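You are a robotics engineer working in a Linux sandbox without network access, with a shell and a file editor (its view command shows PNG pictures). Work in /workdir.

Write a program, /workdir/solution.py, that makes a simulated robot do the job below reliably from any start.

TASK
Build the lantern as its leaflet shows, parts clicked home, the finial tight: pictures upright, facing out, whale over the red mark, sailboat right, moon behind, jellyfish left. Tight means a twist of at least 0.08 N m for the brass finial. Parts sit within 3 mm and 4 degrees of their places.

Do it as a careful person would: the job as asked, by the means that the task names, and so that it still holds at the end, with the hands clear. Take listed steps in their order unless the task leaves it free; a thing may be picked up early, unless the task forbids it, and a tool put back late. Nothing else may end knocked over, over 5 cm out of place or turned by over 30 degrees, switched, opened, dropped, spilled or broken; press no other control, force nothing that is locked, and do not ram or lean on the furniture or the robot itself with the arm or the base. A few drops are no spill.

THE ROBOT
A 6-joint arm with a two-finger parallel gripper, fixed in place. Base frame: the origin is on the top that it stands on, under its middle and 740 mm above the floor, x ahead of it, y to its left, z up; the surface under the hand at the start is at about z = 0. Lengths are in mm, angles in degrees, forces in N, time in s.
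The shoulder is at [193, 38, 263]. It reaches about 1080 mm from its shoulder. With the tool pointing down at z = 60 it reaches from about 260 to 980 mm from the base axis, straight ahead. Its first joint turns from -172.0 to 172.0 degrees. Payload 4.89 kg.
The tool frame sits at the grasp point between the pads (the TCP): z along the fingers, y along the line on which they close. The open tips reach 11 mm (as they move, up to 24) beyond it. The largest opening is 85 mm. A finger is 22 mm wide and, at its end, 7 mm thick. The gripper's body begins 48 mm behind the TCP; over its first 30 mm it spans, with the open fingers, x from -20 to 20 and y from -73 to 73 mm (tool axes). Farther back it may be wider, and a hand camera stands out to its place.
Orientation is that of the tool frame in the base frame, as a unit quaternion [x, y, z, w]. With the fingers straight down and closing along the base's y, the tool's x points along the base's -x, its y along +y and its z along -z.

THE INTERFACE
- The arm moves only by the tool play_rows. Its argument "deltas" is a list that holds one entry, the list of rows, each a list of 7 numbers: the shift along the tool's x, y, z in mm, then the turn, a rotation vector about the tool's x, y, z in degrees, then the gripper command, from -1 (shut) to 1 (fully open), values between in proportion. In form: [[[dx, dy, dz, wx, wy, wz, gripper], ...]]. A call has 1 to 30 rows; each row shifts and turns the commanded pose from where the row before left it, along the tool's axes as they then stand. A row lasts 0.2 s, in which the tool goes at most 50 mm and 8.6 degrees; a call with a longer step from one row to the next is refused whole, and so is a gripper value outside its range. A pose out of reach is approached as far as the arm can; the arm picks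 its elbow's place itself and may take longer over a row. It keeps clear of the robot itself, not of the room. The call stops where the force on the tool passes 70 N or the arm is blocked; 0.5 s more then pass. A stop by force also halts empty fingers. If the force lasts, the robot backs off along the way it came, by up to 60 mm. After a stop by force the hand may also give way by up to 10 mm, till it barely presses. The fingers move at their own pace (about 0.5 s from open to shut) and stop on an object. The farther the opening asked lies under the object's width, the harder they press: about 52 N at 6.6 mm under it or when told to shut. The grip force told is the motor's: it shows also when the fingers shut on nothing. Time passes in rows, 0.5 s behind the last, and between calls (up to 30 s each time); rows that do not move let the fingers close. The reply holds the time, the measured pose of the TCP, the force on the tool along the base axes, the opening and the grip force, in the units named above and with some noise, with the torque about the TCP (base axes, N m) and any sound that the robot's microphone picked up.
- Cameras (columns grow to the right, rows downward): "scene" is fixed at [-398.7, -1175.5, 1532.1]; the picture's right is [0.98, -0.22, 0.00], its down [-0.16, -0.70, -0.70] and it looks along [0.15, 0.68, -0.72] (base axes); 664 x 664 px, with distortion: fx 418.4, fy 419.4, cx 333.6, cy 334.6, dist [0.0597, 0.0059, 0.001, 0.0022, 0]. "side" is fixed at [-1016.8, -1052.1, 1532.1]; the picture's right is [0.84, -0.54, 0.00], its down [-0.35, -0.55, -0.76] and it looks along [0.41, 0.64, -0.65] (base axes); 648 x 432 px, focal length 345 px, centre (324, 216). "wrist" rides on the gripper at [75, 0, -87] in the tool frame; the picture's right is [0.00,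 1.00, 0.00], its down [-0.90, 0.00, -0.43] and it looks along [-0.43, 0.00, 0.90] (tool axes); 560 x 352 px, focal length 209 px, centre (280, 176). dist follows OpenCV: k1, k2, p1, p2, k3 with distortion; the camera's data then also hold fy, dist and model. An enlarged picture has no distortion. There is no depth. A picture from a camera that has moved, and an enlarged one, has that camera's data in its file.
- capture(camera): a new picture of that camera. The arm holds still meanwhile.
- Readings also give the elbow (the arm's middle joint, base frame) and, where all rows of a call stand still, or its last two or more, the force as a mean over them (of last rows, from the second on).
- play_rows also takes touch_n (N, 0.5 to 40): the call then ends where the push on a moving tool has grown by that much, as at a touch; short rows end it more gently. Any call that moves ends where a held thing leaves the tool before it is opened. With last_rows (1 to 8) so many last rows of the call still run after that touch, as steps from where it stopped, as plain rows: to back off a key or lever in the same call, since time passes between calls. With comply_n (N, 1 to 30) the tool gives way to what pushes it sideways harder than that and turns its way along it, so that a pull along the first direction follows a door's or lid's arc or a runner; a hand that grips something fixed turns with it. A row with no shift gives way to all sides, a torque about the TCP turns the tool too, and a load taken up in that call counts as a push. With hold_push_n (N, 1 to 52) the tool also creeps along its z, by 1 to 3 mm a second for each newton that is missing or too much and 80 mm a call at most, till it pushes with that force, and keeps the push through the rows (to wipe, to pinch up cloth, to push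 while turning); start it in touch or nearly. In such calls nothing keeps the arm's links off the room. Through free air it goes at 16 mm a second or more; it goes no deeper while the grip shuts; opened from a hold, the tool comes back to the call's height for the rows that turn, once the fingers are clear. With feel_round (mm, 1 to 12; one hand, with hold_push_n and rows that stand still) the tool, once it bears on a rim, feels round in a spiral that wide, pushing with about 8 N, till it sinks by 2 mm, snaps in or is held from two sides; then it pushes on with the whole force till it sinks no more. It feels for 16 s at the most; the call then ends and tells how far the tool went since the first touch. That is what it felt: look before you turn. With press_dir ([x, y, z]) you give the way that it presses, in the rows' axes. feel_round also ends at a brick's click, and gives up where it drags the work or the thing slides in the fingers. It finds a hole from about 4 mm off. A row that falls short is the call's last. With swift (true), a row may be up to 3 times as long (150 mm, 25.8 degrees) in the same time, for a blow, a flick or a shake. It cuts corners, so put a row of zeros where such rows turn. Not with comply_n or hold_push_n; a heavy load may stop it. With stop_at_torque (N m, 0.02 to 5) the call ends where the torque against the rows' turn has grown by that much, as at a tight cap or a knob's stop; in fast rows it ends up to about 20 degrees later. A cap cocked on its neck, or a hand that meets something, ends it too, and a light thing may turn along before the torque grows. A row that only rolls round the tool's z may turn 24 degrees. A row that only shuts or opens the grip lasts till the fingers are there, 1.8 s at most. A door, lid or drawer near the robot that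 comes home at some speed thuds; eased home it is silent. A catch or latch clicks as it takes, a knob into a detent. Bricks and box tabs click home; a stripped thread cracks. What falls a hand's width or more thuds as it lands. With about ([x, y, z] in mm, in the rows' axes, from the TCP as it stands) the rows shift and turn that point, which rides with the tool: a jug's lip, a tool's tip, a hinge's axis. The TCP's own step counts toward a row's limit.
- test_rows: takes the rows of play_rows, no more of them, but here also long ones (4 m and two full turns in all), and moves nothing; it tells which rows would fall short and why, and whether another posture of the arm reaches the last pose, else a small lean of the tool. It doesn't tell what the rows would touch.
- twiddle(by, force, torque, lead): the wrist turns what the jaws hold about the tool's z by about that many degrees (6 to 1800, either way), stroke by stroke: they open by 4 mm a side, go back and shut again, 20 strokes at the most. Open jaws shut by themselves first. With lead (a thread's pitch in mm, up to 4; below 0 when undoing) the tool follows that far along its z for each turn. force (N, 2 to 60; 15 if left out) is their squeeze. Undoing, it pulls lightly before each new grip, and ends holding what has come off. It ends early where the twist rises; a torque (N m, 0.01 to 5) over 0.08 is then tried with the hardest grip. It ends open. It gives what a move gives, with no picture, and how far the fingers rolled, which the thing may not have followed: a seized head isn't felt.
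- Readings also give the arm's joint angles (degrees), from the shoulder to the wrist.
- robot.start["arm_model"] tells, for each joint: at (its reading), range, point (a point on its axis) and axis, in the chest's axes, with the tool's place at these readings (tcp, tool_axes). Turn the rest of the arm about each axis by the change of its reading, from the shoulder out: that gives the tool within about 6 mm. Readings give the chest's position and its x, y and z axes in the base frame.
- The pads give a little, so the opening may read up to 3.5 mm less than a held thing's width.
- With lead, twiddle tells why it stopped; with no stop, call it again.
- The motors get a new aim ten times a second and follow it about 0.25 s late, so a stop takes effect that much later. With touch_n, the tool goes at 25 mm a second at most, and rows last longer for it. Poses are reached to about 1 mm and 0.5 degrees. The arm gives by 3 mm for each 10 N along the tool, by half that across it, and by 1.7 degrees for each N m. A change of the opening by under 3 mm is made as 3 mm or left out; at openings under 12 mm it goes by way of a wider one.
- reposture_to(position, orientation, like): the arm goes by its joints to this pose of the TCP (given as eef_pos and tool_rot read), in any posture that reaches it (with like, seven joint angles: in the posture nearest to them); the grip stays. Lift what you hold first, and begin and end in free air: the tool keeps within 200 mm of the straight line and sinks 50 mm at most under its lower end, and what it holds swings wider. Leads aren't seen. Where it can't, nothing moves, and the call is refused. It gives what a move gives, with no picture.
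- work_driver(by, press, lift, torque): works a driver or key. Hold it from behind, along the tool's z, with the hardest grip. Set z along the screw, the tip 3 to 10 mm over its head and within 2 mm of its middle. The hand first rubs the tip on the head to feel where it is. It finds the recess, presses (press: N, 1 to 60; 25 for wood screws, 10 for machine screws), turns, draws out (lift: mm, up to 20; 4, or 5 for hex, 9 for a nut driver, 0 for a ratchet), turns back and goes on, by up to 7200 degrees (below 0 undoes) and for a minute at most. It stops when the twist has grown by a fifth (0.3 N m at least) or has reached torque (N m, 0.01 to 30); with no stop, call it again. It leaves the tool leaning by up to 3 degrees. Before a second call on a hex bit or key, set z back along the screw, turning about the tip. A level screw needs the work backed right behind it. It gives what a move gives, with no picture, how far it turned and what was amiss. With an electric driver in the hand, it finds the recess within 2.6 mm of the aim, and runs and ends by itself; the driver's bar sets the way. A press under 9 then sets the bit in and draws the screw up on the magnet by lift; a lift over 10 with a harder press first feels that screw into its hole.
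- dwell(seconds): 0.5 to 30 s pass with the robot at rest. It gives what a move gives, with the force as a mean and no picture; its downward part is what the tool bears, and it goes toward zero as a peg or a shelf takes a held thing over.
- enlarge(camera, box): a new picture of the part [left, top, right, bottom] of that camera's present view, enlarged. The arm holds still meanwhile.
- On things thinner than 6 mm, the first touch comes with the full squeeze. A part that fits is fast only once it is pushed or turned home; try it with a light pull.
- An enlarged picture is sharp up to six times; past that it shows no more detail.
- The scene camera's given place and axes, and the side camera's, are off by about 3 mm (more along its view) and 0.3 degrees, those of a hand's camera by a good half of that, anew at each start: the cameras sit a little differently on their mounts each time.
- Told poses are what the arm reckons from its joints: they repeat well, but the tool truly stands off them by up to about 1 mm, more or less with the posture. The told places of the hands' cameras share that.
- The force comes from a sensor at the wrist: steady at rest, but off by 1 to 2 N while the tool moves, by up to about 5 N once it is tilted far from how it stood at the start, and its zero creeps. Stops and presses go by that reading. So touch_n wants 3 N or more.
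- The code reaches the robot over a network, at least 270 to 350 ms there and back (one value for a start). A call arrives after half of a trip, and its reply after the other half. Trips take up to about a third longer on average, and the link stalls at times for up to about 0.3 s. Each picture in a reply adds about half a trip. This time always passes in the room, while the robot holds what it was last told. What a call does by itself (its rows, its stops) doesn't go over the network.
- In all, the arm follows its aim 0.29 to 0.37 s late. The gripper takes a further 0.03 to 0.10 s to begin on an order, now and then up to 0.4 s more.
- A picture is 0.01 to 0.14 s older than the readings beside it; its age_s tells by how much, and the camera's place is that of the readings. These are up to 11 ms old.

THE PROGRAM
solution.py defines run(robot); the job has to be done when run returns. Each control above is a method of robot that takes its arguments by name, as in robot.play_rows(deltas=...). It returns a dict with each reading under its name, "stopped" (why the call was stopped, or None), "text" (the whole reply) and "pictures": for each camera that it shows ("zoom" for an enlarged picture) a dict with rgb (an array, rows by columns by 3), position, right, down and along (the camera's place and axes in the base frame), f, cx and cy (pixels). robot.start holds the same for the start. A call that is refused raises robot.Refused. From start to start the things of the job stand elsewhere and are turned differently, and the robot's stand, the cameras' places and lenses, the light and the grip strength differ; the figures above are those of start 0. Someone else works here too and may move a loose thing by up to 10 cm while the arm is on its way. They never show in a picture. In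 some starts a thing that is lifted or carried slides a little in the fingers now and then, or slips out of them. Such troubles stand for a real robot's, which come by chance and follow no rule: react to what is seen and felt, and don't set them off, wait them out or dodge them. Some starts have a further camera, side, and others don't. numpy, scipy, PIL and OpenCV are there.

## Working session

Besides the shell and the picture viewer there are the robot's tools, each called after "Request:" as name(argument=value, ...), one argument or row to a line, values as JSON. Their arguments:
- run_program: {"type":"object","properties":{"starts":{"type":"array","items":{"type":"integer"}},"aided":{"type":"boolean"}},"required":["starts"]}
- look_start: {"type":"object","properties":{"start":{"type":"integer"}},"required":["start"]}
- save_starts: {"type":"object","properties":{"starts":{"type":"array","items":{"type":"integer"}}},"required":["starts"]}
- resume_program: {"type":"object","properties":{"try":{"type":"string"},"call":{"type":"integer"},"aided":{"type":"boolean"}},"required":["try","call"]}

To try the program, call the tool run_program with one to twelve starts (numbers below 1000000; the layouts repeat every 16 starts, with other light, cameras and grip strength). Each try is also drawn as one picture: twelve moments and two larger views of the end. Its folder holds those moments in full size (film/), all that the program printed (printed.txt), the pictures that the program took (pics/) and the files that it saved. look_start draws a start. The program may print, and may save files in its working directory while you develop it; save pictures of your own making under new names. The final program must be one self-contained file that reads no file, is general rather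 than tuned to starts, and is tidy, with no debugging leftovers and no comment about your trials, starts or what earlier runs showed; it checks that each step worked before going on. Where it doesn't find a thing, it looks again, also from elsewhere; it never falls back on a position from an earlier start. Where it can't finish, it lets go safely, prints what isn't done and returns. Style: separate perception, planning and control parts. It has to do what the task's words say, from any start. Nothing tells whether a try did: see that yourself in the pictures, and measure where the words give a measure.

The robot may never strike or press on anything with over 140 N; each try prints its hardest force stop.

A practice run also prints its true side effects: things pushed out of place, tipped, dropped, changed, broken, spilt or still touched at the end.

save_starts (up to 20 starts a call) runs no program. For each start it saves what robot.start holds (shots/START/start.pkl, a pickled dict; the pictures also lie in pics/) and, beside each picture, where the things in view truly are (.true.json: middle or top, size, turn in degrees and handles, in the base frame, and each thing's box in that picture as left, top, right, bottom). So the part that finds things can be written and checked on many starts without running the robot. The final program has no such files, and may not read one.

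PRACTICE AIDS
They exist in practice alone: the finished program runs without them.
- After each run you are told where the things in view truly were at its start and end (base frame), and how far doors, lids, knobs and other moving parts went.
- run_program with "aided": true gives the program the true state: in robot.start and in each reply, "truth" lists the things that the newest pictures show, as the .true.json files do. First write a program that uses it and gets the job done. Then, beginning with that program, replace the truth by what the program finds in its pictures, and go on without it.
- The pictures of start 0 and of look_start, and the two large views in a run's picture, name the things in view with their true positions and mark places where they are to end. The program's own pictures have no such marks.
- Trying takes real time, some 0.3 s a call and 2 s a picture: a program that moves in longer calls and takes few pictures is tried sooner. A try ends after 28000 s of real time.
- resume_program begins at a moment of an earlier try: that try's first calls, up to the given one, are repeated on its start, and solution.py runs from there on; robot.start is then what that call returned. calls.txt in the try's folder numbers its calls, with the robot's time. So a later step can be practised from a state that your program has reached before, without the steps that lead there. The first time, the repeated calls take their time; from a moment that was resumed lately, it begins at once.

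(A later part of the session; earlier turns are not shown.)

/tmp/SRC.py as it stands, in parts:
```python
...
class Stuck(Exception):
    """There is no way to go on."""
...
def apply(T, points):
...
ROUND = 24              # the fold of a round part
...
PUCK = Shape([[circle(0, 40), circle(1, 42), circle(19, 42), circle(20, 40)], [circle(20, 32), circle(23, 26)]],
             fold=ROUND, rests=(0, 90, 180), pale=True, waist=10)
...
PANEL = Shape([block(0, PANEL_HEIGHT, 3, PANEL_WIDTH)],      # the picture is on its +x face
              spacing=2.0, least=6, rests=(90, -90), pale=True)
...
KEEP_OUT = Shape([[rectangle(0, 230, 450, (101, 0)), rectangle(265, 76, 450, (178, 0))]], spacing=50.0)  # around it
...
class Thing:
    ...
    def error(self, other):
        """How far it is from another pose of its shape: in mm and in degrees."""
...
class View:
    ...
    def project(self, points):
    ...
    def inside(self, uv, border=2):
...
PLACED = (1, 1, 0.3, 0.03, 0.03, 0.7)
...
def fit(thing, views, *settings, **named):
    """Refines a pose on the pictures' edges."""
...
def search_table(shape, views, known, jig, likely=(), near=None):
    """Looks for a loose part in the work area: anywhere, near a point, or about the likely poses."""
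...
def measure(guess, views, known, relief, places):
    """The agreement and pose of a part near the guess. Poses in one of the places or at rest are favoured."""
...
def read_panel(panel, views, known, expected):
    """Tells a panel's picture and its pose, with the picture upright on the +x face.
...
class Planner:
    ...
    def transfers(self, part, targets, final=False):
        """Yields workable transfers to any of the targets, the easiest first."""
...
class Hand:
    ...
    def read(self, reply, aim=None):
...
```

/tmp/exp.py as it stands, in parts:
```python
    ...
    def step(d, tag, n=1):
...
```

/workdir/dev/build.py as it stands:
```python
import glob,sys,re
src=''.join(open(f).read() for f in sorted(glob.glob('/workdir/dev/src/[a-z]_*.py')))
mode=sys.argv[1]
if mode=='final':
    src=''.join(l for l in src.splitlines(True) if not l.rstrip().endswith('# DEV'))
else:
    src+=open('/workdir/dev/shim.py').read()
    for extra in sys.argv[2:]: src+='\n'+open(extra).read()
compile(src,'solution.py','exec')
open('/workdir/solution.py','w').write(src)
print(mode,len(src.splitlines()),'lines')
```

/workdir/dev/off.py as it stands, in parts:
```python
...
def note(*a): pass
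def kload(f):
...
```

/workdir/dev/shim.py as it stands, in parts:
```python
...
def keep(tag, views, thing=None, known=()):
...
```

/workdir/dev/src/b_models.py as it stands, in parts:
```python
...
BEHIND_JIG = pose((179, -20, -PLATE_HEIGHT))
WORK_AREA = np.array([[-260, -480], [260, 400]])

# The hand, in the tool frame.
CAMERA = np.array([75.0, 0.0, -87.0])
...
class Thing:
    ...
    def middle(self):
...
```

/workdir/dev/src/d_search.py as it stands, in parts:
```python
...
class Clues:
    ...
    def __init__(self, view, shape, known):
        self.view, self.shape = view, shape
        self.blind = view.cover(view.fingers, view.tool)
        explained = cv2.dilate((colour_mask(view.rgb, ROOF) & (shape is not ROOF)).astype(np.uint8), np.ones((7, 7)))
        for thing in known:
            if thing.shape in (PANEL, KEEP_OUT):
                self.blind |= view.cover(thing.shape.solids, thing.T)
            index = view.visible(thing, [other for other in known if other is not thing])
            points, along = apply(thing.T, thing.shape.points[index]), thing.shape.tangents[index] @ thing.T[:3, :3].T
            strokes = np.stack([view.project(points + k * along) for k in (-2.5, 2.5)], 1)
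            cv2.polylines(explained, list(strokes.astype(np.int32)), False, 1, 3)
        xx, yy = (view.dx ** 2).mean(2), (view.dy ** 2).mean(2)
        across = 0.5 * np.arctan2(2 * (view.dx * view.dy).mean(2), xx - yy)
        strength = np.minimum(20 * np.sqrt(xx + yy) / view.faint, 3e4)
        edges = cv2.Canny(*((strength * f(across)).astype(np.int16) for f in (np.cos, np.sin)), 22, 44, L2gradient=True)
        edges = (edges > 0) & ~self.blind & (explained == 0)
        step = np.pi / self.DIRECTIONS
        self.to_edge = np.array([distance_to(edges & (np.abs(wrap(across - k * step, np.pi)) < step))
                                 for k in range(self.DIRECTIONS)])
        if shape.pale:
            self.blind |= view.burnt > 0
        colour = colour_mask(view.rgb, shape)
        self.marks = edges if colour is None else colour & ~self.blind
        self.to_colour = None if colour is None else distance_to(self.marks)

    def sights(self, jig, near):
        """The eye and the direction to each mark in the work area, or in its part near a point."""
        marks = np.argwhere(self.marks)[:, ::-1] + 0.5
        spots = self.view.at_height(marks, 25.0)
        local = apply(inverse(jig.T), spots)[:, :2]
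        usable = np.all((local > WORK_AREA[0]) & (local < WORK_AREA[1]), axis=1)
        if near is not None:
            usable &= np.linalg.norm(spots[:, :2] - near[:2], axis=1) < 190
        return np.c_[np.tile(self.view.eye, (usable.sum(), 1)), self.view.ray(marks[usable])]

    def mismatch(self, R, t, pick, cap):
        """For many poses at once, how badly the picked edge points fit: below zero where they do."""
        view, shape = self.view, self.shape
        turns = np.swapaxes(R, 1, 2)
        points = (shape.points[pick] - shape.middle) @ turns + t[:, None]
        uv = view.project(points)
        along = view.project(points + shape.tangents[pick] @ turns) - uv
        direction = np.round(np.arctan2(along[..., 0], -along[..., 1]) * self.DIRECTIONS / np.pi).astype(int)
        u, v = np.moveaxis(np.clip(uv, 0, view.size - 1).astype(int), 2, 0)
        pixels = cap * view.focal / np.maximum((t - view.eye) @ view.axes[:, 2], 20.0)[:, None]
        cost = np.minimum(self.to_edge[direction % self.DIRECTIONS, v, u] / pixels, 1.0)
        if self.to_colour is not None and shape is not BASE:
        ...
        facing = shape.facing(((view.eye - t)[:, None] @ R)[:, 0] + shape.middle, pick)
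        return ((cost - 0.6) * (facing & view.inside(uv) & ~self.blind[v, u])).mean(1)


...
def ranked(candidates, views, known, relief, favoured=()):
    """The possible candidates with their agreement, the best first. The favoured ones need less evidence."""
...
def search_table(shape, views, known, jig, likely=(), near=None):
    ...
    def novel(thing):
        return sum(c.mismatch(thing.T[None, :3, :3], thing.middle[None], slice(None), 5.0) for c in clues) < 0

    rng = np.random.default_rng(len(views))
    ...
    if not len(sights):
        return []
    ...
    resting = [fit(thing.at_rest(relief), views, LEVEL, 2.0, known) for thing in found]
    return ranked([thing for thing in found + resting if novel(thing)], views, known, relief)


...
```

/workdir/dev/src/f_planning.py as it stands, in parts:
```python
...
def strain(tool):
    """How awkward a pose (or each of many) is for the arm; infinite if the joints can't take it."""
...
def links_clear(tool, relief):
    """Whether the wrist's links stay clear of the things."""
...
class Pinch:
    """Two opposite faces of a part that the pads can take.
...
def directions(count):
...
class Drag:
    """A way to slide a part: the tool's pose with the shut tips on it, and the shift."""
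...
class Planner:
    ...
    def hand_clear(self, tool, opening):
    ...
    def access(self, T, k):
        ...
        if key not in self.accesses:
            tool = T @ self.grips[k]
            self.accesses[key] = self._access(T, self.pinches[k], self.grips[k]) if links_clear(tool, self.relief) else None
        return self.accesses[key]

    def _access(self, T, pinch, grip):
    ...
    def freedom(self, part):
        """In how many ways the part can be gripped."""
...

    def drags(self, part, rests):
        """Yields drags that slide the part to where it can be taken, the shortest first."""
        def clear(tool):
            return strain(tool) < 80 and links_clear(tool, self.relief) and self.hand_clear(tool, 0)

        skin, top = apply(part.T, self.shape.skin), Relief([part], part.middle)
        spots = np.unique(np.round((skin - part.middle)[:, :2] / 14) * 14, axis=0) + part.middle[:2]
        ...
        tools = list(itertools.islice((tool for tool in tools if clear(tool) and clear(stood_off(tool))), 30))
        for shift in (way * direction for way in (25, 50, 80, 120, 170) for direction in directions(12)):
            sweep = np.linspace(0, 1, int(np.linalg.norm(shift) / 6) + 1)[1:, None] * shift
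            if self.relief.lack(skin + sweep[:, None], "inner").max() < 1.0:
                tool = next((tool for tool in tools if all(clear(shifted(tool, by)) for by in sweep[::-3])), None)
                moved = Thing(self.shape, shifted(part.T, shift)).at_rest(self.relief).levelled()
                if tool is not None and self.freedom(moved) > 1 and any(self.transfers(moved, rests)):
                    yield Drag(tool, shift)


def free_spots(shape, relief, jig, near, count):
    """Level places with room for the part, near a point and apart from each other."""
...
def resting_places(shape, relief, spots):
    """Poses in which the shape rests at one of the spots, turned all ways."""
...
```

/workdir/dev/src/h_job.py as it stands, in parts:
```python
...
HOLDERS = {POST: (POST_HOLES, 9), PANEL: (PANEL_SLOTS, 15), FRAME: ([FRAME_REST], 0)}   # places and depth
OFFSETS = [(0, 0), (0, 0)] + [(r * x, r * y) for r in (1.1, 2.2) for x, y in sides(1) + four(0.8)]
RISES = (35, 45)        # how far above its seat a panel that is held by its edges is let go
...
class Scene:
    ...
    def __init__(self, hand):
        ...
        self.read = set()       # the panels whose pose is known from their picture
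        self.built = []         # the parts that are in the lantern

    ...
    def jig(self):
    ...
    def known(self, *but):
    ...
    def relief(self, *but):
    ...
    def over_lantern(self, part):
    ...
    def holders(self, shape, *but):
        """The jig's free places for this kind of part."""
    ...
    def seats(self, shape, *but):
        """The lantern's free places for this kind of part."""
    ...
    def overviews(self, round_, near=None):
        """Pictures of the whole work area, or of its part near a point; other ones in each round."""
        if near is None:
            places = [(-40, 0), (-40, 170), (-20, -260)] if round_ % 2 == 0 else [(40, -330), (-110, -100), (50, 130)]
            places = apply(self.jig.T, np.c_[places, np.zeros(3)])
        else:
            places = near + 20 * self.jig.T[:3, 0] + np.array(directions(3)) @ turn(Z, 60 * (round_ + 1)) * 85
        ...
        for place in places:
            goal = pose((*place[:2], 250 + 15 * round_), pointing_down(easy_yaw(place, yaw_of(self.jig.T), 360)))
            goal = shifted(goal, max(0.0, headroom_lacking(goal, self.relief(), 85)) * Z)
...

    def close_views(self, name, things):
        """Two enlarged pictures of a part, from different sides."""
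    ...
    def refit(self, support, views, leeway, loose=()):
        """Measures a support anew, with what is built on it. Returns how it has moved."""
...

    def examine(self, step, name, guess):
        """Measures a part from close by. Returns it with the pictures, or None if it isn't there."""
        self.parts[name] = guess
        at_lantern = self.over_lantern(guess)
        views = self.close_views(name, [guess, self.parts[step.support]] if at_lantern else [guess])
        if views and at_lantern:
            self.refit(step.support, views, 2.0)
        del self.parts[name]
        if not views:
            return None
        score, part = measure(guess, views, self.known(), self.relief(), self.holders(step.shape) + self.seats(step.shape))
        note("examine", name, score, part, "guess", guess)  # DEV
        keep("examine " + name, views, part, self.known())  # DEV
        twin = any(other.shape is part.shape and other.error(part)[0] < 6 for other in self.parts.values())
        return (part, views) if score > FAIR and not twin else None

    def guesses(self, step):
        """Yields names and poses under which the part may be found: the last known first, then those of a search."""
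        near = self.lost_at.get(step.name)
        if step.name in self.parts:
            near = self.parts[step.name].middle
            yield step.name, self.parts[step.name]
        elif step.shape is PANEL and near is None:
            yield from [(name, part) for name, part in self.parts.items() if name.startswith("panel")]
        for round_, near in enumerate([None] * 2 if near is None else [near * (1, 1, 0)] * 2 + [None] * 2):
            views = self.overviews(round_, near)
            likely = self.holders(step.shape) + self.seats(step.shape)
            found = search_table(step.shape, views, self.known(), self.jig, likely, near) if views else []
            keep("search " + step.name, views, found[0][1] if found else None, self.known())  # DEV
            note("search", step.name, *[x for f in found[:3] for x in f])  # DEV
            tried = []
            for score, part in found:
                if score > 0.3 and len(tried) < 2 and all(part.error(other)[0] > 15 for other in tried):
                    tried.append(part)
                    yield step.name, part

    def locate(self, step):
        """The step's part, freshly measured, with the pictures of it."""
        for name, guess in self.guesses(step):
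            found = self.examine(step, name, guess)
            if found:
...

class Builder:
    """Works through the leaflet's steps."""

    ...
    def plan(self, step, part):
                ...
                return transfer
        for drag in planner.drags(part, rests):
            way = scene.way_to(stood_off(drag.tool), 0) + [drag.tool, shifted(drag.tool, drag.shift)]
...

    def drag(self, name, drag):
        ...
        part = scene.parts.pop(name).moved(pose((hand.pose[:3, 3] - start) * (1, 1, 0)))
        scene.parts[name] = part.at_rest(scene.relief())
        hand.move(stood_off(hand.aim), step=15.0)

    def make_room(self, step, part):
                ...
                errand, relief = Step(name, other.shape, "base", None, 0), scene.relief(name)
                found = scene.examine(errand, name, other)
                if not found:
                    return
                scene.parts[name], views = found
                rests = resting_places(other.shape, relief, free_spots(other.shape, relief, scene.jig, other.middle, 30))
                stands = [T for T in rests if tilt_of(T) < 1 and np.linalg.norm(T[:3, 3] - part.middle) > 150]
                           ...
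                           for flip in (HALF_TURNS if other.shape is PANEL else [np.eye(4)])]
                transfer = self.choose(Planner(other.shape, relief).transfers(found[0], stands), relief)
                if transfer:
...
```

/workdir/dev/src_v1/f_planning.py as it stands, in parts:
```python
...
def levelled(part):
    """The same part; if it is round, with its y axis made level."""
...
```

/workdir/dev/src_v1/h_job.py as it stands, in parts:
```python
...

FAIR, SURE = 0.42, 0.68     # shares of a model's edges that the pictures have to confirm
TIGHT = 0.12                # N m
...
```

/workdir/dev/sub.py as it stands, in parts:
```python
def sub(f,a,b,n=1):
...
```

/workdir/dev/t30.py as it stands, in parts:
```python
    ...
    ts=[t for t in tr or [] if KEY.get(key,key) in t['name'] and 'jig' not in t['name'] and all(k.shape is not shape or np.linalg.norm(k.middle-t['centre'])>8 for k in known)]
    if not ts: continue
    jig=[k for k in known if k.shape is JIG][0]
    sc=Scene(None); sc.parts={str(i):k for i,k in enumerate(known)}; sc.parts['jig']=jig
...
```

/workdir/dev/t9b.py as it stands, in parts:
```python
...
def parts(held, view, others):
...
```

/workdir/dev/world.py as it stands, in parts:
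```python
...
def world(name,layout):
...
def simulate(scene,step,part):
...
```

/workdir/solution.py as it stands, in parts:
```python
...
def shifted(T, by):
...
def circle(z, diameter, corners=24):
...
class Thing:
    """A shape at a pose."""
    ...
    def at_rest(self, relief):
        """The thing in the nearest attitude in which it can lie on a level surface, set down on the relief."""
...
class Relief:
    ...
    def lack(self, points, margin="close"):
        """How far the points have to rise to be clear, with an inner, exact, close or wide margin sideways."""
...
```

```bash
cd /workdir/dev; cp -r src src_v5; cat sub.py; python3 - <<'E'
exec(open('/workdir/dev/sub.py').read())
sub('d_search.py','''    return ranked([thing for thing in found + resting if novel(thing)], views, known, relief)
''','''    placed = [fit(place, views, PLACED, 1.2, known) for place in likely]
    return ranked([thing for thing in found + resting + placed if novel(thing)], views, known, relief)
''')
sub('d_search.py','''        return sum(c.mismatch(thing.T[None, :3, :3], thing.middle[None], slice(None), 5.0) for c in clues) < 0
''','''        misfit = sum(c.mismatch(thing.T[None, :3, :3], thing.middle[None], slice(None), 5.0) for c in clues)
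        return misfit < 0 and np.hypot(*thing.middle[:2]) > LEAST_REACH
''')
sub('d_search.py','''        if near is not None:
            usable &=''','''        usable &= np.hypot(*spots[:, :2].T) > LEAST_REACH
        if near is not None:
            usable &=''')
sub('b_models.py','''WORK_AREA = np.array([[-260, -480], [260, 400]])
''','''WORK_AREA = np.array([[-260, -480], [260, 400]])
LEAST_REACH = 250.0     # of the hand, from the robot's axis
''')
E
grep -n "examine" ../runs/01[4-9]*/log.txt ../runs/02*/log.txt | wc -l
cat > /tmp/a.py <<'E'
import glob,re,numpy as np,collections
S=collections.defaultdict(list)
for f in sorted(glob.glob('/workdir/runs/01[89]*/log.txt')+glob.glob('/workdir/runs/02*/log.txt')):
    L=open(f).read().split('\n')
    for i,l in enumerate(L):
        m=re.match(r'examine (.*?) (\d\.\d\d) \[(\S+) (\S+) (\S+)',l)
        if m:
            t=re.match(r'   truth .*?\[(\S+), (\S+), (\S+)\]',L[i+1])
            if t:
                d=np.linalg.norm(np.array(m.groups()[2:],float)-np.array(t.groups(),float))
                k=[k for k in('puck','post','panel','frame','roof','finial') if k in m[1]][0]
                S[k,bool(d<6)].append(float(m[2]))
for k in sorted(S):
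    v=np.sort(S[k]); print(k,len(v),v[:14] if k[1] else v[::-1][:14])
E
python3 /tmp/a.py
```

```text
def sub(f,a,b,n=1):
    f='/workdir/dev/src/'+f
    s=open(f).read(); assert s.count(a)>=1,(f,a); assert n==0 or s.count(a)==n,(f,a,s.count(a)); open(f,'w').write(s.replace(a,b))
988
('finial', False) 2 [0.26 0.22]
('finial', True) 58 [0.35 0.7  0.73 0.75 0.75 0.76 0.76 0.76 0.77 0.78 0.78 0.78 0.79 0.79]
('frame', False) 1 [0.03]
('frame', True) 31 [0.71 0.72 0.73 0.74 0.74 0.75 0.78 0.78 0.79 0.79 0.8  0.8  0.8  0.81]
('panel', False) 70 [0.65 0.65 0.64 0.63 0.63 0.63 0.63 0.63 0.62 0.61 0.59 0.58 0.54 0.54]
('panel', True) 156 [0.59 0.72 0.73 0.73 0.73 0.75 0.75 0.76 0.76 0.77 0.78 0.78 0.79 0.79]
('post', True) 147 [0.7  0.73 0.76 0.76 0.76 0.78 0.78 0.79 0.79 0.79 0.79 0.79 0.79 0.79]
('puck', False) 11 [0.43 0.39 0.38 0.29 0.26 0.22 0.18 0.15 0.08 0.05 0.03]
('puck', True) 46 [0.54 0.62 0.63 0.63 0.66 0.67 0.68 0.68 0.68 0.68 0.68 0.69 0.69 0.69]
('roof', True) 29 [0.67 0.67 0.7  0.71 0.72 0.73 0.73 0.74 0.75 0.77 0.77 0.77 0.77 0.78]
```

```bash
cd /workdir/dev; python3 - <<'E'
exec(open('/workdir/dev/sub.py').read())
s=open('src/h_job.py').read()
a=s.index('    def examine(self'); b=s.index('class Builder:')
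new='''    def examine(self, step, name, guess):
        """Measures a part from close by. Returns its agreement, its pose and the pictures."""
        self.parts[name] = guess
        at_lantern = self.over_lantern(guess)
        views = self.close_views(name, [guess, self.parts[step.support]] if at_lantern else [guess])
        if views and at_lantern:
            self.refit(step.support, views, 2.0)
        del self.parts[name]
        if not views:
            return 0.0, guess, views
        places = self.holders(step.shape) + self.seats(step.shape)
        score, part = measure(guess, views, self.known(), self.relief(), places)
        note("examine", name, score, part, "guess", guess)  # DEV
        keep("examine " + name, views, part, self.known())  # DEV
        twin = any(other.shape is part.shape and other.error(part)[0] < 6 for other in self.parts.values())
        return 0.0 if twin else score, part, views

    def guesses(self, step):
        """Yields names and poses under which the part may be found: the last known first, then those of a search."""
        near, tried = self.lost_at.get(step.name), []
        if step.name in self.parts:
            near = self.parts[step.name].middle
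            yield step.name, self.parts[step.name]
        elif step.shape is PANEL and near is None:
            yield from [(name, part) for name, part in self.parts.items() if name.startswith("panel")]
        for round_, near in enumerate(([] if near is None else [near * (1, 1, 0)] * 2) + [None] * len(OVERVIEWS)):
            views = self.overviews(round_, near)
            likely = self.holders(step.shape) + self.seats(step.shape)
            found = search_table(step.shape, views, self.known(), self.jig, likely, near) if views else []
            keep("search " + step.name, views, found[0][1] if found else None, self.known())  # DEV
            note("search", step.name, *[x for f in found[:3] for x in f])  # DEV
            chosen = []
            for score, part in found:
                if score > 0.3 and len(chosen) < 3 and all(part.error(other)[0] > 15 for other in chosen):
                    chosen.append(part)
                    if all(max(part.error(other)) > 6 for other in tried):
                        yield step.name, part
            tried += chosen

    def locate(self, step):
        """The step's part, freshly measured, with the pictures of it. A doubtful find counts only if no sure one follows."""
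        def second_choices():
            for _, part in sorted(doubtful, key=lambda pair: -pair[0]):
                if sum(other.shape is part.shape and other.error(part)[0] < 10 for other in self.doubted) < 3:
                    self.doubted.append(part)
                    yield step.name, part, FAIR

        doubtful, sure = [], SURE if step.shape is PANEL else LIKELY
        for name, guess, needed in itertools.chain(((*pair, sure) for pair in self.guesses(step)), second_choices()):
            score, part, views = self.examine(step, name, guess)
            if score > FAIR and step.shape is PANEL:
                picture, part = read_panel(part, views, self.known(), guess)
                if picture:
                    name, needed = picture + " panel", FAIR
                    self.read.add(name)
                elif part.error(guess)[1] > 45:
                    self.read.discard(name)
            if score > needed:
                self.parts[name] = part
                if name == step.name:
                    return part, views
            elif score > FAIR:
                doubtful.append((score, part))
            self.read.discard(step.name)
        raise Stuck(f"the {step.name} is nowhere to be seen")


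'''
open('src/h_job.py','w').write(s[:a]+new+s[b:])
sub('c_perception.py','FAIR, SURE = 0.42, 0.68     # shares','FAIR, LIKELY, SURE = 0.42, 0.52, 0.68       # shares')
sub('h_job.py','''        self.built = []         # the parts''','''        self.doubted = []       # the finds that were taken for want of a better one
        self.built = []         # the parts''')
sub('h_job.py','''                found = scene.examine(errand, name, other)
                if not found:
                    return
                scene.parts[name], views = found
''','''                score, other, views = scene.examine(errand, name, other)
                if score < FAIR:
                    return
                scene.parts[name] = other
''')
sub('h_job.py','transfers(found[0], stands)','transfers(other, stands)')
sub('h_job.py','''            places = [(-40, 0), (-40, 170), (-20, -260)] if round_ % 2 == 0 else [(40, -330), (-110, -100), (50, 130)]
            places = apply(self.jig.T, np.c_[places, np.zeros(3)])
''','''            places = apply(self.jig.T, np.c_[OVERVIEWS[round_ % len(OVERVIEWS)], np.zeros(3)])
''')
sub('h_job.py','''OFFSETS = [(0, 0)''','''OVERVIEWS = [[(-40, 0), (-40, 170), (-20, -260)], [(110, -250), (110, -20), (110, 210)],
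             [(-120, 130), (-120, -90), (-110, -310)]]      # sets of places for the hand over the jig
OFFSETS = [(0, 0)''')
sub('h_job.py','250 + 15 * round_','250 + 10 * round_')
E
grep -n "0\.55" src/*.py
```

```text
src/e_pictures.py:69:    if score > 0.55:
src/g_control.py:78:            if np.linalg.norm(error[:2]) < 0.55:
src/h_job.py:97:            if score > 0.55:
src/h_job.py:109:        if score <= 0.55:Traceback (most recent call last):
  File "<stdin>", line 73, in <module>
  File "<string>", line 3, in sub
AssertionError: ('/workdir/dev/src/c_perception.py', 'FAIR, SURE = 0.42, 0.68     # shares')
```

```bash
cd /workdir/dev; python3 - <<'E'
exec(open('/workdir/dev/sub.py').read())
sub('d_search.py','FAIR, SURE = 0.42, 0.68     # shares','FAIR, LIKELY, SURE = 0.42, 0.52, 0.68       # shares')
sub('h_job.py','''        self.built = []         # the parts''','''        self.doubted = []       # the finds that were taken for want of a better one
        self.built = []         # the parts''')
sub('h_job.py','''                found = scene.examine(errand, name, other)
                if not found:
                    return
                scene.parts[name], views = found
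''','''                score, other, views = scene.examine(errand, name, other)
                if score < FAIR:
                    return
                scene.parts[name] = other
''')
sub('h_job.py','transfers(found[0], stands)','transfers(other, stands)')
sub('h_job.py','''            places = [(-40, 0), (-40, 170), (-20, -260)] if round_ % 2 == 0 else [(40, -330), (-110, -100), (50, 130)]
            places = apply(self.jig.T, np.c_[places, np.zeros(3)])
''','''            places = apply(self.jig.T, np.c_[OVERVIEWS[round_ % len(OVERVIEWS)], np.zeros(3)])
''')
sub('h_job.py','''OFFSETS = [(0, 0)''','''OVERVIEWS = [[(-40, 0), (-40, 170), (-20, -260)], [(110, -250), (110, -20), (110, 210)],
             [(-120, 130), (-120, -90), (-110, -310)]]      # sets of places for the hand over the jig
OFFSETS = [(0, 0)''')
sub('h_job.py','250 + 15 * round_','250 + 10 * round_')
E
grep -h "^read" ../runs/01[89]*/log.txt ../runs/02*/log.txt | awk '{print $2}' | sort | uniq -c | head -60 | tr '\n' ';'; grep -h -B2 "^read 0\.[5-7]" ../runs/01[89]*/log.txt ../runs/02*/log.txt | cut -c1-130 | head -40
```

```text
      3 0.10;      2 0.11;      2 0.12;      2 0.13;      5 0.14;      2 0.15;      2 0.16;      5 0.17;     11 0.18;      2 0.19;      6 0.20;      9 0.21;      5 0.22;      5 0.23;      2 0.24;      1 0.25;      4 0.26;      1 0.27;      2 0.28;      2 0.29;      1 0.30;      1 0.31;      1 0.32;      1 0.33;      1 0.34;      1 0.36;      2 0.37;      2 0.38;      1 0.49;      1 0.53;      2 0.55;      1 0.56;      1 0.60;      1 0.63;      1 0.66;      1 0.69;      3 0.72;      1 0.73;      4 0.74;      4 0.75;      7 0.76;      4 0.77;      8 0.78;      7 0.79;      9 0.80;      3 0.81;      2 0.82;      5 0.85;      7 0.86;      5 0.87;     11 0.88;      7 0.89;      6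 0.90;      8 0.91;      4 0.92;      1 0.93;      1 0.94;examine panel 3 0.88 [200.2 -364.9 53.0 y-0.0 t0.0] guess [200.4 -364.4 52.9 y0.0 t0.0]
   truth moon panel [200.0, -365.0, 53.0] -90.00 0 # 47
read 0.79 moon
--
examine panel 4 0.89 [310.2 -364.7 53.3 y-0.0 t0.1] guess [310.4 -364.4 52.9 y0.0 t0.0]
   truth sailboat panel [310.0, -365.0, 53.0] -90.00 0 # 48
read 0.73 sailboat
--
examine panel 3 0.88 [200.0 -364.0 53.8 y-0.0 t0.0] guess [200.0 -363.9 53.0 y0.0 t0.0]
   truth moon panel [200.0, -365.0, 53.0] -90.00 0 # 28
read 0.79 moon
--
examine panel 4 0.92 [310.0 -364.1 53.7 y0.0 t0.0] guess [310.0 -363.8 53.0 y0.0 t0.0]
   truth sailboat panel [310.0, -365.0, 53.0] -90.00 0 # 29
read 0.75 sailboat
--
examine sailboat panel 0.96 [371.2 -431.1 11.0 y56.2 t90.0] guess [371.6 -431.2 10.4 y55.6 t89.5]
   truth sailboat panel [372.0, -432.0, 11.0] 146.00 90 # 32
read 0.69 sailboat
--
examine sailboat panel 0.89 [94.6 -428.6 1.9 y90.2 t90.0] guess [95.0 -428.6 1.8 y90.1 t89.9]
   truth sailboat panel [95.0, -430.0, 2.0] -180.00 90 # 35
read 0.66 sailboat
--
examine sailboat panel 0.83 [234.5 -529.3 71.5 y-90.2 t0.0] guess [234.0 -530.2 71.0 y-90.4 t0.3]
   truth sailboat panel [235.0, -530.0, 71.0] 0.00 0 # 38
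read 0.55 sailboat
--
examine moon panel 0.93 [200.1 -364.0 53.7 y-0.0 t0.0] guess [200.0 -364.0 53.8 y180.0 t0.0]
   truth moon panel [200.0, -365.0, 53.0] -90.00 0 # 39
read 0.79 moon
--
examine jellyfish panel 0.86 [234.6 -447.8 71.4 y90.1 t0.2] guess [234.2 -449.4 71.1 y90.0 t0.1]
   truth jellyfish panel [235.0, -449.0, 71.0] -180.00 0 # 53
read 0.77 jellyfish
--
examine panel 3 0.73 [200.8 -364.5 53.7 y-0.0 t0.1] guess [200.7 -364.6 53.0 y-0.0 t0.0]
   truth moon panel [200.0, -365.0, 53.0] -90.00 0 # 65
read 0.77 moon
--
```

```bash
cd /workdir/dev; python3 - <<'E'
exec(open('/workdir/dev/sub.py').read())
sub('d_search.py','''            self.blind |= view.burnt > 0
''','''            self.blind |= view.burnt > 0
        self.weight = ~self.blind * np.where(explained, 0.3, 1.0).astype(np.float32)
''')
sub('d_search.py','''(facing & view.inside(uv) & ~self.blind[v, u])).mean(1)''','''(facing & view.inside(uv)) * self.weight[v, u]).mean(1)''')
s=open('t30.py').read()
s=s.replace("    if not ts: continue\n","    ts=[t for t in ts if any(v.inside(v.project(np.array(t['centre']))) for v in vs)]\n    if not ts: continue\n")
open('t30.py','w').write(s)
E
(python3 t30.py '' 0 2 '01[4-9]*' '02*' > /tmp/t30_0.txt 2>&1 &) ; python3 t30.py '' 1 2 '01[4-9]*' '02*' > /tmp/t30_1.txt 2>&1; sleep 30; cat /tmp/t30_0.txt /tmp/t30_1.txt
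```

```text
022_start109/k080_search_sailboat_panel [424.0, -607.0, 2.0] 90 rank [] seen in 1 [(0.68, [412.0, -570.0, 36.0])]
022_start109/k104_search_sailboat_panel [424.0, -607.0, 2.0] 90 rank [] seen in 3 [(0.54, [479.0, -604.0, 20.0])]
022_start109/k106_search_sailboat_panel [424.0, -607.0, 2.0] 90 rank [] seen in 3 [(0.58, [483.0, -602.0, 2.0]), (0.33, [77.0, -242.0, 37.0])]
38 of 39 9.7s each
```

```bash
cd /workdir/dev; sleep 20; cat /tmp/t30_0.txt; echo; cat /tmp/t30_1.txt; cat mkresume.py x_resume.py | cut -c1-200; grep -v '^      \.' ../runs/022_start109/log.txt | grep -n -A8 'INJECTED DROP' | cut -c1-170 | tail -24; grep -n 'INJECTED DROP' -A3 ../runs/022_start109/log.txt | tail -4 | cut -c1-150
```

```text
022_start109/k080_search_sailboat_panel [424.0, -607.0, 2.0] 90 rank [] seen in 1 [(0.68, [412.0, -570.0, 36.0])]
022_start109/k104_search_sailboat_panel [424.0, -607.0, 2.0] 90 rank [] seen in 3 [(0.54, [479.0, -604.0, 20.0])]
40 of 42 9.9s each

022_start109/k106_search_sailboat_panel [424.0, -607.0, 2.0] 90 rank [] seen in 3 [(0.58, [483.0, -602.0, 2.0]), (0.33, [77.0, -242.0, 37.0])]
38 of 39 9.7s each
# python3 mkresume.py kfile [lost part name]  -> x_resume.py
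import pickle,sys
d=pickle.load(open(sys.argv[1],'rb'))
state=dict(mount=d['mount'].tolist(),known=[(n,T.tolist()) for n,T in d['known']],thing=d['thing'] and (d['thing'][0],d['thing'][1].tolist()),lost=sys.argv[2] if len(sys.argv)>2 else None)
open('/workdir/dev/x_resume.py','w').write('_STATE = '+repr(state)+'''
_hand0 = Hand.__init__
def _hand(self, robot):
    pics = {c: robot.capture(camera=c) for c in ('scene', 'wrist')}
    class R:
        start = dict(robot.dwell(seconds=0.5), pictures={c: pics[c]['pictures'][c] for c in pics})
    _hand0(self, R); self.robot = robot; self.mount = np.array(_STATE['mount'])
def _resume(self):
    things = [Thing(globals()[n], np.array(T)) for n, T in _STATE['known']]
    def take(name, thing): self.parts[name] = thing; things.remove(thing)
    for name, shape in (('leaflet', KEEP_OUT), ('jig', JIG), ('base', BASE)): take(name, [t for t in things if t.shape is shape][0])
    for step in STEPS:
        if step.name == _STATE['lost']: break
        take(step.name, min((t for t in things if t.shape is step.shape), key=lambda t: t.error(self.seat_of(step))[0])); self.built.append(step.name)
    for step in STEPS[len(self.built) + 1:]:
        same = [t for t in things if t.shape is step.shape]
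        if same: take(f'panel {len(things)}' if step.shape is PANEL else step.name, same[0])
    self.lost_at[_STATE['lost']] = Thing(globals()[_STATE['thing'][0]], np.array(_STATE['thing'][1])).middle
_inst0 = Builder.install
def _inst(self, step):
    if step.name == _STATE['lost']: _inst0(self, step); raise Stuck('end of the test')
Hand.__init__, Scene.survey, Builder.install = _hand, _resume, _inst
''')
_STATE = {'mount': [[-0.0015620964738124925, -0.9010776469989278, -0.43365497106972284, 74.83780559389926], [0.9999958329551106, -0.0024603723650975587, 0.001510178876495879, 0.26674809494720775], [-0
_hand0 = Hand.__init__
def _hand(self, robot):
    pics = {c: robot.capture(camera=c) for c in ('scene', 'wrist')}
    class R:
        start = dict(robot.dwell(seconds=0.5), pictures={c: pics[c]['pictures'][c] for c in pics})
    _hand0(self, R); self.robot = robot; self.mount = np.array(_STATE['mount'])
def _resume(self):
    things = [Thing(globals()[n], np.array(T)) for n, T in _STATE['known']]
    def take(name, thing): self.parts[name] = thing; things.remove(thing)
    for name, shape in (('leaflet', KEEP_OUT), ('jig', JIG), ('base', BASE)): take(name, [t for t in things if t.shape is shape][0])
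    for step in STEPS:
        if step.name == _STATE['lost']: break
        take(step.name, min((t for t in things if t.shape is step.shape), key=lambda t: t.error(self.seat_of(step))[0])); self.built.append(step.name)
    for step in STEPS[len(self.built) + 1:]:
        same = [t for t in things if t.shape is step.shape]
        if same: take(f'panel {len(things)}' if step.shape is PANEL else step.name, same[0])
    self.lost_at[_STATE['lost']] = Thing(globals()[_STATE['thing'][0]], np.array(_STATE['thing'][1])).middle
_inst0 = Builder.install
def _inst(self, step):
    if step.name == _STATE['lost']: _inst0(self, step); raise Stuck('end of the test')
Hand.__init__, Scene.survey, Builder.install = _hand, _resume, _inst
54:INJECTED DROP at <318.6 -654.4 206.3 lean0 roll-80>
55-TROUBLE post 2 Dropped
56-DROPPED post 2 [305.0 -613.0 163.7 y-0.1 t0.4]
57-   truth grooved post [326.0, -747.0, 27.0] 58.00 90 # 15
58-search post 2 0.68 [326.6 -747.6 26.4 y-92.4 t90.0] 0.68 [326.6 -747.6 26.4 y-92.4 t90.0] 0.68 [326.4 -747.3 27.5 y-92.6 t90.2]
59-examine post 2 0.81 [326.4 -746.9 25.9 y-92.5 t90.0] guess [326.6 -747.6 26.4 y-92.4 t90.0]
60-   truth grooved post [326.0, -747.0, 27.0] 58.00 90 # 16
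61-STEP post 2 error 226.05 90.03
62-carry post 2 [95.8 -560.0 7.0 y-90.0 t90.0] tool <95.8 -603.1 26.3 lean9 roll-9>
--
150:INJECTED DROP at <247.1 -502.9 225.5 lean0 roll-68>
151-TROUBLE sailboat panel Dropped
152-DROPPED sailboat panel [237.5 -524.0 180.8 y-94.4 t0.4]
153-   truth whale panel [194.0, -489.0, 71.0] -91.00 0 # 39
154-search sailboat panel 0.54 [222.2 -701.5 24.3 y-10.4 t86.1] 0.00 [188.1 -271.6 25.5 y-37.4 t90.0] 0.00 [188.0 -271.3 25.5 y-38.6 t90.0]
155-examine sailboat panel 0.44 [224.1 -702.1 16.3 y-2.2 t90.0] guess [222.2 -701.5 24.3 y-10.4 t86.1]
156-   truth sailboat panel [424.0, -607.0, 2.0] 2.00 90 # 40
157-read 0.37 moon
158-STEP sailboat panel error 180.48 121.70
424:INJECTED DROP at <247.1 -502.9 225.5 lean0 roll-68>
425-      . 632.00 <237.4 -524.3 225.7 lean0 roll-81> (-0.22 -0.75 -0.09) F [-0.8, -0.1, 0.9] T [0.01, -0.11, -0.02] o 18.90   heard: thud
426-TROUBLE sailboat panel Dropped
427-DROPPED sailboat panel [237.5 -524.0 180.8 y-94.4 t0.4]
```

```bash
cd /workdir/dev; grep -n -E " 63[2-6]\.[0-9]" ../runs/022_start109/calls.txt | head; sed -n 1,3p ../runs/022_start109/calls.txt; python3 mkresume.py ../runs/022_start109/k039_search_sailboat_panel.pkl "sailboat panel"; python3 build.py dev x_resume.py
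```

```text
320:320 632.0 s play_rows
321:321 633.8 s play_rows
322:322 634.1 s test_rows
323:323 636.8 s play_rows
1 0.5 s test_rows
2 5.5 s play_rows
3 5.8 s capture
dev 2191 lines
```

Request:
resume_program(
  try="022_start109",
  call=321,
  aided=true,
)

```text
start 109: the program ran to its end; ended at 783 s after 66 calls; force stops 0; side effects: none; picture: runs/023_start109/film.png
truly, at the start (base frame, mm): whale panel middle [200.0, -255.0, 53.0], turned -90.0 degrees; sailboat panel middle [310.0, -365.0, 53.0], turned -90.0 degrees; moon panel middle [200.0, -365.0, 53.0], turned -90.0 degrees; jellyfish panel middle [310.0, -255.0, 53.0], turned -90.0 degrees; lantern top frame middle [323.0, -620.0, 24.0], turned -90.0 degrees; led puck middle [225.0, -605.0, 21.0], turned -90.0 degrees; grooved post middle [307.0, -712.0, 63.0], turned -90.0 degrees; grooved post middle [307.0, -758.0, 63.0], turned -90.0 degrees; grooved post middle [353.0, -712.0, 63.0], turned -90.0 degrees; grooved post middle [353.0, -758.0, 63.0], turned -90.0 degrees; lantern roof middle [210.0, -722.0, 40.0], turned -90.0 degrees; brass finial middle [165.0, -637.0, 21.0], turned 98.0 degrees; lantern leaflet middle [555.0, -514.0, 133.0], turned -88.0 degrees; slotted jig plate middle [265.0, -490.0, 12.0], turned -90.0 degrees; lantern base middle [235.0, -490.0, 18.0], turned -90.0 degrees
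truly, at the end (base frame, mm): whale panel middle [194.0, -489.0, 71.0], turned -91.0 degrees; sailboat panel middle [424.0, -607.0, 2.0], turned 2.0 degrees; moon panel middle [200.0, -365.0, 53.0], turned -90.0 degrees; jellyfish panel middle [310.0, -255.0, 53.0], turned -90.0 degrees; lantern top frame middle [323.0, -620.0, 24.0], turned -90.0 degrees; led puck middle [235.0, -489.0, 28.0], turned -91.0 degrees; grooved post middle [194.0, -448.0, 70.0], turned -91.0 degrees; grooved post middle [193.0, -530.0, 70.0], turned -90.0 degrees; grooved post middle [276.0, -449.0, 70.0], turned -90.0 degrees; grooved post middle [275.0, -531.0, 70.0], turned -91.0 degrees; lantern roof middle [210.0, -722.0, 40.0], turned -90.0 degrees; brass finial middle [165.0, -637.0, 21.0], turned 98.0 degrees; lantern leaflet middle [556.0, -514.0, 133.0], turned -88.0 degrees; slotted jig plate middle [265.0, -490.0, 12.0], turned -90.0 degrees; lantern base middle [235.0, -489.0, 18.0], turned -91.0 degrees
Stopped: there is no way to get hold of the sailboat panel.
Not done: sailboat panel, moon panel, jellyfish panel, top frame, roof, finial
```

```bash
cd /workdir/dev; grep -v '^      \.' ../runs/023_start109/log.txt | cut -c1-190; cat t18.py | head -40; ls ../runs/023_start109
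```

```text
   truth sailboat panel [424.0, -607.0, 2.0] 2.00 90 # 1
search sailboat panel 0.46 [308.2 -640.0 29.3 y-179.8 t90.0] 0.45 [308.2 -640.0 29.3 y-179.7 t90.0]
examine sailboat panel 0.40 [311.3 -634.2 29.4 y-179.9 t90.0] guess [308.2 -640.0 29.3 y-179.8 t90.0]
   truth sailboat panel [424.0, -607.0, 2.0] 2.00 90 # 2
   truth whale panel [194.0, -489.0, 71.0] -91.00 0 # 3
search sailboat panel 0.66 [149.4 -734.5 47.3 y174.7 t93.6]
examine sailboat panel 0.23 [148.4 -736.4 51.1 y171.4 t92.0] guess [149.4 -734.5 47.3 y174.7 t93.6]
   truth whale panel [194.0, -489.0, 71.0] -91.00 0 # 4
   truth sailboat panel [424.0, -607.0, 2.0] 2.00 90 # 5
search sailboat panel 0.56 [416.1 -606.5 37.4 y-130.2 t82.7] 0.54 [415.9 -606.4 36.0 y-128.3 t82.2] 0.39 [235.5 -634.9 60.2 y172.5 t45.4]
examine sailboat panel 0.36 [421.9 -593.2 10.4 y-90.0 t90.0] guess [416.1 -606.5 37.4 y-130.2 t82.7]
   truth sailboat panel [424.0, -607.0, 2.0] 2.00 90 # 6
examine sailboat panel 0.55 [252.0 -646.2 64.7 y177.1 t26.0] guess [235.5 -634.9 60.2 y172.5 t45.4]
   truth whale panel [194.0, -489.0, 71.0] -91.00 0 # 7
read 0.00 whale
   truth sailboat panel [424.0, -607.0, 2.0] 2.00 90 # 8
search sailboat panel 0.85 [429.3 -607.0 1.7 y91.9 t90.0] 0.50 [448.7 -586.7 17.9 y-156.4 t89.1] 0.51 [478.8 -606.5 21.9 y-93.9 t87.0]
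examine sailboat panel 0.86 [424.3 -606.7 2.0 y91.5 t90.0] guess [429.3 -607.0 1.7 y91.9 t90.0]
   truth sailboat panel [424.0, -607.0, 2.0] 2.00 90 # 9
read 0.63 sailboat
STEP sailboat panel error 215.94 90.02
# offline coverage of the planner for parts that fell near their way
exec(open('/workdir/dev/off.py').read())
import collections
exec(open('/workdir/dev/world.py').read())
def settle(shape,relief,xy,R,rng):
    skin=shape.skin-shape.middle
    def z(R,xy): return relief.lack(skin@np.swapaxes(R,-1,-2)+np.concatenate([xy,0*xy[...,:1]],-1)[...,None,:],'exact')
    best=z(R,xy)
    for it in range(60):
        s=6*0.95**it; Rs=random_turns(rng,40,(s,s,s*.2))@R; xs=xy+rng.normal(0,s*.15,(40,2)); zs=z(Rs,xs)+0.3*np.linalg.norm(xs-xy,axis=1); k=zs.argmin()
        if zs[k]<best: R,xy,best=Rs[k],xs[k],z(Rs[k],xs[k])
    return Thing(shape,pose(np.r_[xy,best]-R@shape.middle,R))
def case(name,seed):
    rng=np.random.default_rng(seed)
    nm=name if name not in('post','panel') else rng.choice([s.name for s in STEPS if name in s.name])
    layout=int(rng.integers(16)); scene,step=world(nm,layout); jig,P=nominal()
    home=P[nm].middle if nm in P else np.array(layout_truth(layout)[{'finial':'brass finial','LED puck':'led puck','roof':'lantern roof'}[nm]]['centre'])
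    relief=Relief(list(scene.parts.values()),jig.middle)
    while True:
        f=0 if rng.random()<.35 else rng.random(); a=rng.uniform(0,6.28); yaw=rng.uniform(0,360); r=rng.uniform(20,80)
        if f==0 and step.shape is PANEL: side=rng.integers(2); a=side*np.pi+rng.normal(0,.2); r=rng.uniform(45,65); yaw=180*side+rng.normal(0,12)
        xy=(home+f*(scene.seat_of(step).middle-home))[:2]+r*np.array([np.cos(a),np.sin(a)])
        R=turn(Z,yaw)@turn(Y,rng.choice(step.shape.rests if step.shape is not ROOF else (0,)))
        part=settle(step.shape,relief,xy,R,rng)
        if part.middle[2]<62 and apply(part.T,step.shape.corners)[:,0].max()<450 and np.isfinite(part.intrusion(scene.known())): return scene,step,part
if __name__=='__main__':
    name=sys.argv[1]; C=collections.Counter(); worst=0; bad=[]
    for seed in (range(int(sys.argv[2]),int(sys.argv[3])) if sys.argv[2]!='only' else map(int,sys.argv[3:])):
        scene,step,part=case(name,seed)
        t0=time.time(); chain=simulate(scene,step,part); worst=max(worst,time.time()-t0); C[chain]+=1
        if chain.endswith('X'): print(seed,step.name,np.round(part.middle),'axis',part.T[:3,2].round(2),'y',part.T[:3,1].round(2),chain,flush=True); bad.append(seed)
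    print(dict(C.most_common()),'failed',len(bad),*bad,'worst time',round(worst))
calls.txt
film
film.png
k001_search_sailboat_panel.pkl
k002_examine_sailboat_panel.pkl
k003_search_sailboat_panel.pkl
k004_examine_sailboat_panel.pkl
k005_search_sailboat_panel.pkl
k006_examine_sailboat_panel.pkl
k007_examine_sailboat_panel.pkl
k008_search_sailboat_panel.pkl
k009_examine_sailboat_panel.pkl
log.txt
pics
printed.txt
solution.py
```

```bash
cd /workdir/dev; python3 build.py final; cd ..; awk 'length>120{print FILENAME": "FNR": "length}' solution.py | head -40; grep -n "note\|keep(\|DEV\|truth" solution.py; python3 -m pyflakes solution.py 2>&1 | head; python3 - <<'E'
import re,ast,collections
s=open('/workdir/solution.py').read(); t=ast.parse(s)
names=[n.name for n in ast.walk(t) if isinstance(n,(ast.FunctionDef,ast.ClassDef))]+[x.id for n in t.body if isinstance(n,ast.Assign) for tg in n.targets for x in ast.walk(tg) if isinstance(x,ast.Name)]
attrs={n.attr for n in ast.walk(t) if isinstance(n,ast.Attribute) and isinstance(n.ctx,ast.Store)}
loads={n.attr for n in ast.walk(t) if isinstance(n,ast.Attribute) and isinstance(n.ctx,ast.Load)}
print([n for n in names if len(re.findall(r'\b'+n+r'\b',s))<2], attrs-loads)
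E
```

```text
final 2094 lines
solution.py: 939: 124
solution.py: 1116: 123
solution.py: 1121: 121
solution.py: 1188: 124
solution.py: 1695: 125
solution.py: 1820: 121
python3.13: No module named pyflakes
['run'] {'close', 'inner', 'wide'}
```

```bash
cd /workdir/dev; python3 - <<'E'
exec(open('/workdir/dev/sub.py').read())
sub('f_planning.py','''    def drags(self, part, rests):
        """Yields drags that slide the part to where it can be taken, the shortest first."""
        def clear(tool):
            return strain(tool) < 80 and links_clear(tool, self.relief) and self.hand_clear(tool, 0)

''','''    def drags(self, part, rests, ground):
        """Yields drags over the ground to where the part can be taken, the shortest first, then those into the open."""
        def clear(tool):
            return strain(tool) < 80 and links_clear(tool, self.relief) and self.hand_clear(tool, 0)

        def crowding(thing):
            ring = thing.middle + np.vstack([circle(0, 2 * (self.shape.radius + gap)) for gap in (0, 20, 40)])
            return np.clip(self.relief.lack(ring[:, None]), 0, 20).mean()

''')
sub('f_planning.py','''        for shift in (way * direction for way in (25, 50, 80, 120, 170) for direction in directions(12)):
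            sweep = np.linspace(0, 1, int(np.linalg.norm(shift) / 6) + 1)[1:, None] * shift
            if self.relief.lack(skin + sweep[:, None], "inner").max() < 1.0:
                tool = next((tool for tool in tools if all(clear(shifted(tool, by)) for by in sweep[::-3])), None)
                moved = Thing(self.shape, shifted(part.T, shift)).at_rest(self.relief).levelled()
                if tool is not None and self.freedom(moved) > 1 and any(self.transfers(moved, rests)):
                    yield Drag(tool, shift)
''','''        stopgaps = []
        for shift in (way * direction for way in (25, 50, 80, 120, 170) for direction in directions(12)):
            sweep = np.linspace(0, 1, int(np.linalg.norm(shift) / 6) + 1)[1:, None] * shift
            if ground.lack(skin + sweep[:, None], "inner").max() < 1.0:
                tool = next((tool for tool in tools if all(clear(shifted(tool, by)) for by in sweep[::-3])), None)
                moved = Thing(self.shape, shifted(part.T, shift)).at_rest(ground).levelled()
                if tool is not None and self.freedom(moved) > 1 and any(self.transfers(moved, rests)):
                    yield Drag(tool, shift)
                elif tool is not None and crowding(moved) < crowding(part) - 2:
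                    stopgaps.append((crowding(moved), Drag(tool, shift)))
        yield from (drag for _, drag in sorted(stopgaps, key=lambda entry: entry[0]))
''')
sub('h_job.py','planner.drags(part, rests):','planner.drags(part, rests, scene.relief(step.name, "leaflet")):')
sub('h_job.py','part.at_rest(scene.relief())','part.at_rest(scene.relief("leaflet"))')
E
cat world.py | head -70; cd ..; for n in 939 1116 1121 1188 1695 1820; do sed -n ${n}p solution.py; done
```

```text
class FakeHand:
    aim=pose((235,-490,300),pointing_down(0)); opening=85; load=None
    def can_reach(self,corners):
        for t in corners:
            c,axis,link=wrist_of(t[:3,3],t[:3,2]); d=np.linalg.norm(c-100*link-WRIST_OFFSET*axis-COLUMN)
            if angle_between(axis,Y)>109 or d<150 or d>800: return False
        return True
def world(name,layout):
    jig,P=nominal(); scene=Scene(FakeHand()); scene.parts=dict(jig=jig,**P)
    tr=layout_truth(layout); t=tr.get('lantern leaflet',dict(centre=[520,-490],yaw=-90))
    scene.parts['leaflet']=Thing(KEEP_OUT,upright((*t['centre'][:2],0),t['yaw']+90)@pose((-90,0,0)))
    for nm,key,sh in (('roof','lantern roof',ROOF),('finial','brass finial',FINIAL),('LED puck','led puck',PUCK)):
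        if key in tr: t=tr[key]; scene.parts[nm]=Thing(sh,upright(np.array(t['centre'])-sh.middle,t['yaw']))
    for step in STEPS:
        if step.name==name: break
        scene.parts[step.name]=scene.seat_of(step); scene.built.append(step.name)
    scene.parts.pop(name,None); scene.read.add(name)
    return scene,step
def simulate(scene,step,part):
    b=Builder.__new__(Builder); b.scene=scene; b.hand=scene.hand; b.failed=[]; b.visited=[]; chain=''
    for _ in range(6):
        scene.parts[step.name]=part; seat=scene.seat_of(step)
        what=b.plan(step,part)
        if what is None: return chain+'X'
        if isinstance(what,Drag): b.failed.append(what.tool); part=Thing(part.shape,shifted(part.T,what.shift)).at_rest(scene.relief(step.name)); chain+='d'; continue
        part=Thing(part.shape,what.target)
        if np.linalg.norm((part.middle-seat.middle)[:2])<3:
            part=Thing(part.shape,shifted(part.T,seat.middle-part.middle))
            if part.error(seat)[1]<5: return chain+'F'
            chain+='R'
        elif part.shape is PANEL and part.middle[2]>80: part=Thing(PANEL,shifted(part.T,(71-part.middle[2])*Z)); chain+='B'
        else: chain+='H' if tilt_of(part.T)<5 else 'l'
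    return chain+'X'
    """The half turn that sets a panel's picture upright, told from a far camera whose aim is not exact. None if unclear."""
    PUCK: [Pinch((0, 0, 10), axis, 42, (2, 9), depth, 20, depth < 0) for depth in (-0.6, 9) for axis in directions(ROUND)],
    + [Pinch((0, y, z), axis, 3, (9, 9), 8, 100, False) for y in (28, -28) for z in (78.5, 44, 9.5) for axis in (X, -X)],
            self.accesses[key] = self._access(T, self.pinches[k], self.grips[k]) if links_clear(tool, self.relief) else None
        """The step's part, freshly measured, with the pictures of it. A doubtful find counts only if no sure one follows."""
                rests = resting_places(other.shape, relief, free_spots(other.shape, relief, scene.jig, other.middle, 30))
```

```bash
cd /workdir/dev; python3 - <<'E'
exec(open('/workdir/dev/sub.py').read())
sub('e_pictures.py','''"""The half turn that sets a panel's picture upright, told from a far camera whose aim is not exact. None if unclear."""''','''"""The half turn that sets a panel's picture upright, or None. The camera is far off and its aim not exact."""''')
sub('f_planning.py','''    PUCK: [Pinch((0, 0, 10), axis, 42, (2, 9), depth, 20, depth < 0) for depth in (-0.6, 9) for axis in directions(ROUND)],
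''','''    PUCK: [Pinch((0, 0, 10), axis, 42, (2, 9), depth, 20, depth < 0)
           for depth in (-0.6, 9) for axis in directions(ROUND)],
''')
sub('f_planning.py','''    + [Pinch((0, y, z), axis, 3, (9, 9), 8, 100, False) for y in (28, -28) for z in (78.5, 44, 9.5) for axis in (X, -X)],
''','''    + [Pinch((0, y, z), axis, 3, (9, 9), 8, 100, False)
       for y in (28, -28) for z in (78.5, 44, 9.5) for axis in (X, -X)],
''')
sub('f_planning.py','''            tool = T @ self.grips[k]
            self.accesses[key] = self._access(T, self.pinches[k], self.grips[k]) if links_clear(tool, self.relief) else None
''','''            clear = links_clear(T @ self.grips[k], self.relief)
            self.accesses[key] = self._access(T, self.pinches[k], self.grips[k]) if clear else None
''')
sub('h_job.py','''"""The step's part, freshly measured, with the pictures of it. A doubtful find counts only if no sure one follows."""''','''"""The step's part, freshly measured, and the pictures of it. A doubtful find is the last resort."""''')
sub('h_job.py','''                rests = resting_places(other.shape, relief, free_spots(other.shape, relief, scene.jig, other.middle, 30))
''','''                spots = free_spots(other.shape, relief, scene.jig, other.middle, 30)
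                rests = resting_places(other.shape, relief, spots)
''')
s=open('world.py').read().replace(".at_rest(scene.relief(step.name))",".at_rest(scene.relief(step.name,'leaflet'))")
open('world.py','w').write(s)
E
cat > /tmp/a.py <<'E'
exec(open('/workdir/dev/off.py').read())
exec(open('/workdir/dev/world.py').read())
vs,part,known,tr=kload('../runs/023_start109/k009_examine_sailboat_panel.pkl')
scene,step=world('sailboat panel',109)
scene.parts['leaflet']=[k for k in known if k.shape is KEEP_OUT][0]
t0=time.time(); print(simulate(scene,step,part),time.time()-t0)
E
python3 /tmp/a.py; (python3 t18.py panel 0 40 > /tmp/p0.txt &); python3 t18.py panel 40 80; sleep 10; cat /tmp/p0.txt
```

```text
dlF 3.4370739459991455
{'lF': 15, 'lBF': 10, 'F': 7, 'dlF': 3, 'BF': 2, 'HF': 1, 'dF': 1, 'ddlF': 1} failed 0 worst time 6
14 whale panel [ 231. -476.   49.] axis [-0.63 -0.73 -0.26] y [ 0.78 -0.61 -0.14] X
24 sailboat panel [ 244. -479.   52.] axis [-0.47  0.87  0.12] y [ 0.72  0.46 -0.52] X
35 whale panel [ 222. -479.   40.] axis [0.7  0.72 0.  ] y [-0.68  0.66 -0.3 ] X
{'lF': 15, 'F': 11, 'lBF': 6, 'X': 3, 'BF': 1, 'dF': 1, 'ddlBF': 1, 'HF': 1, 'lRF': 1} failed 3 14 24 35 worst time 8
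```

```bash
cd /workdir/dev; tail -5 ../runs/023_start109/calls.txt; python3 mkresume.py ../runs/023_start109/k009_examine_sailboat_panel.pkl "sailboat panel"; python3 build.py dev x_resume.py
```

```text
383 768.9 s enlarge
384 772.1 s play_rows
385 772.5 s enlarge
386 781.2 s play_rows
387 782.4 s play_rows
dev 2202 lines
```

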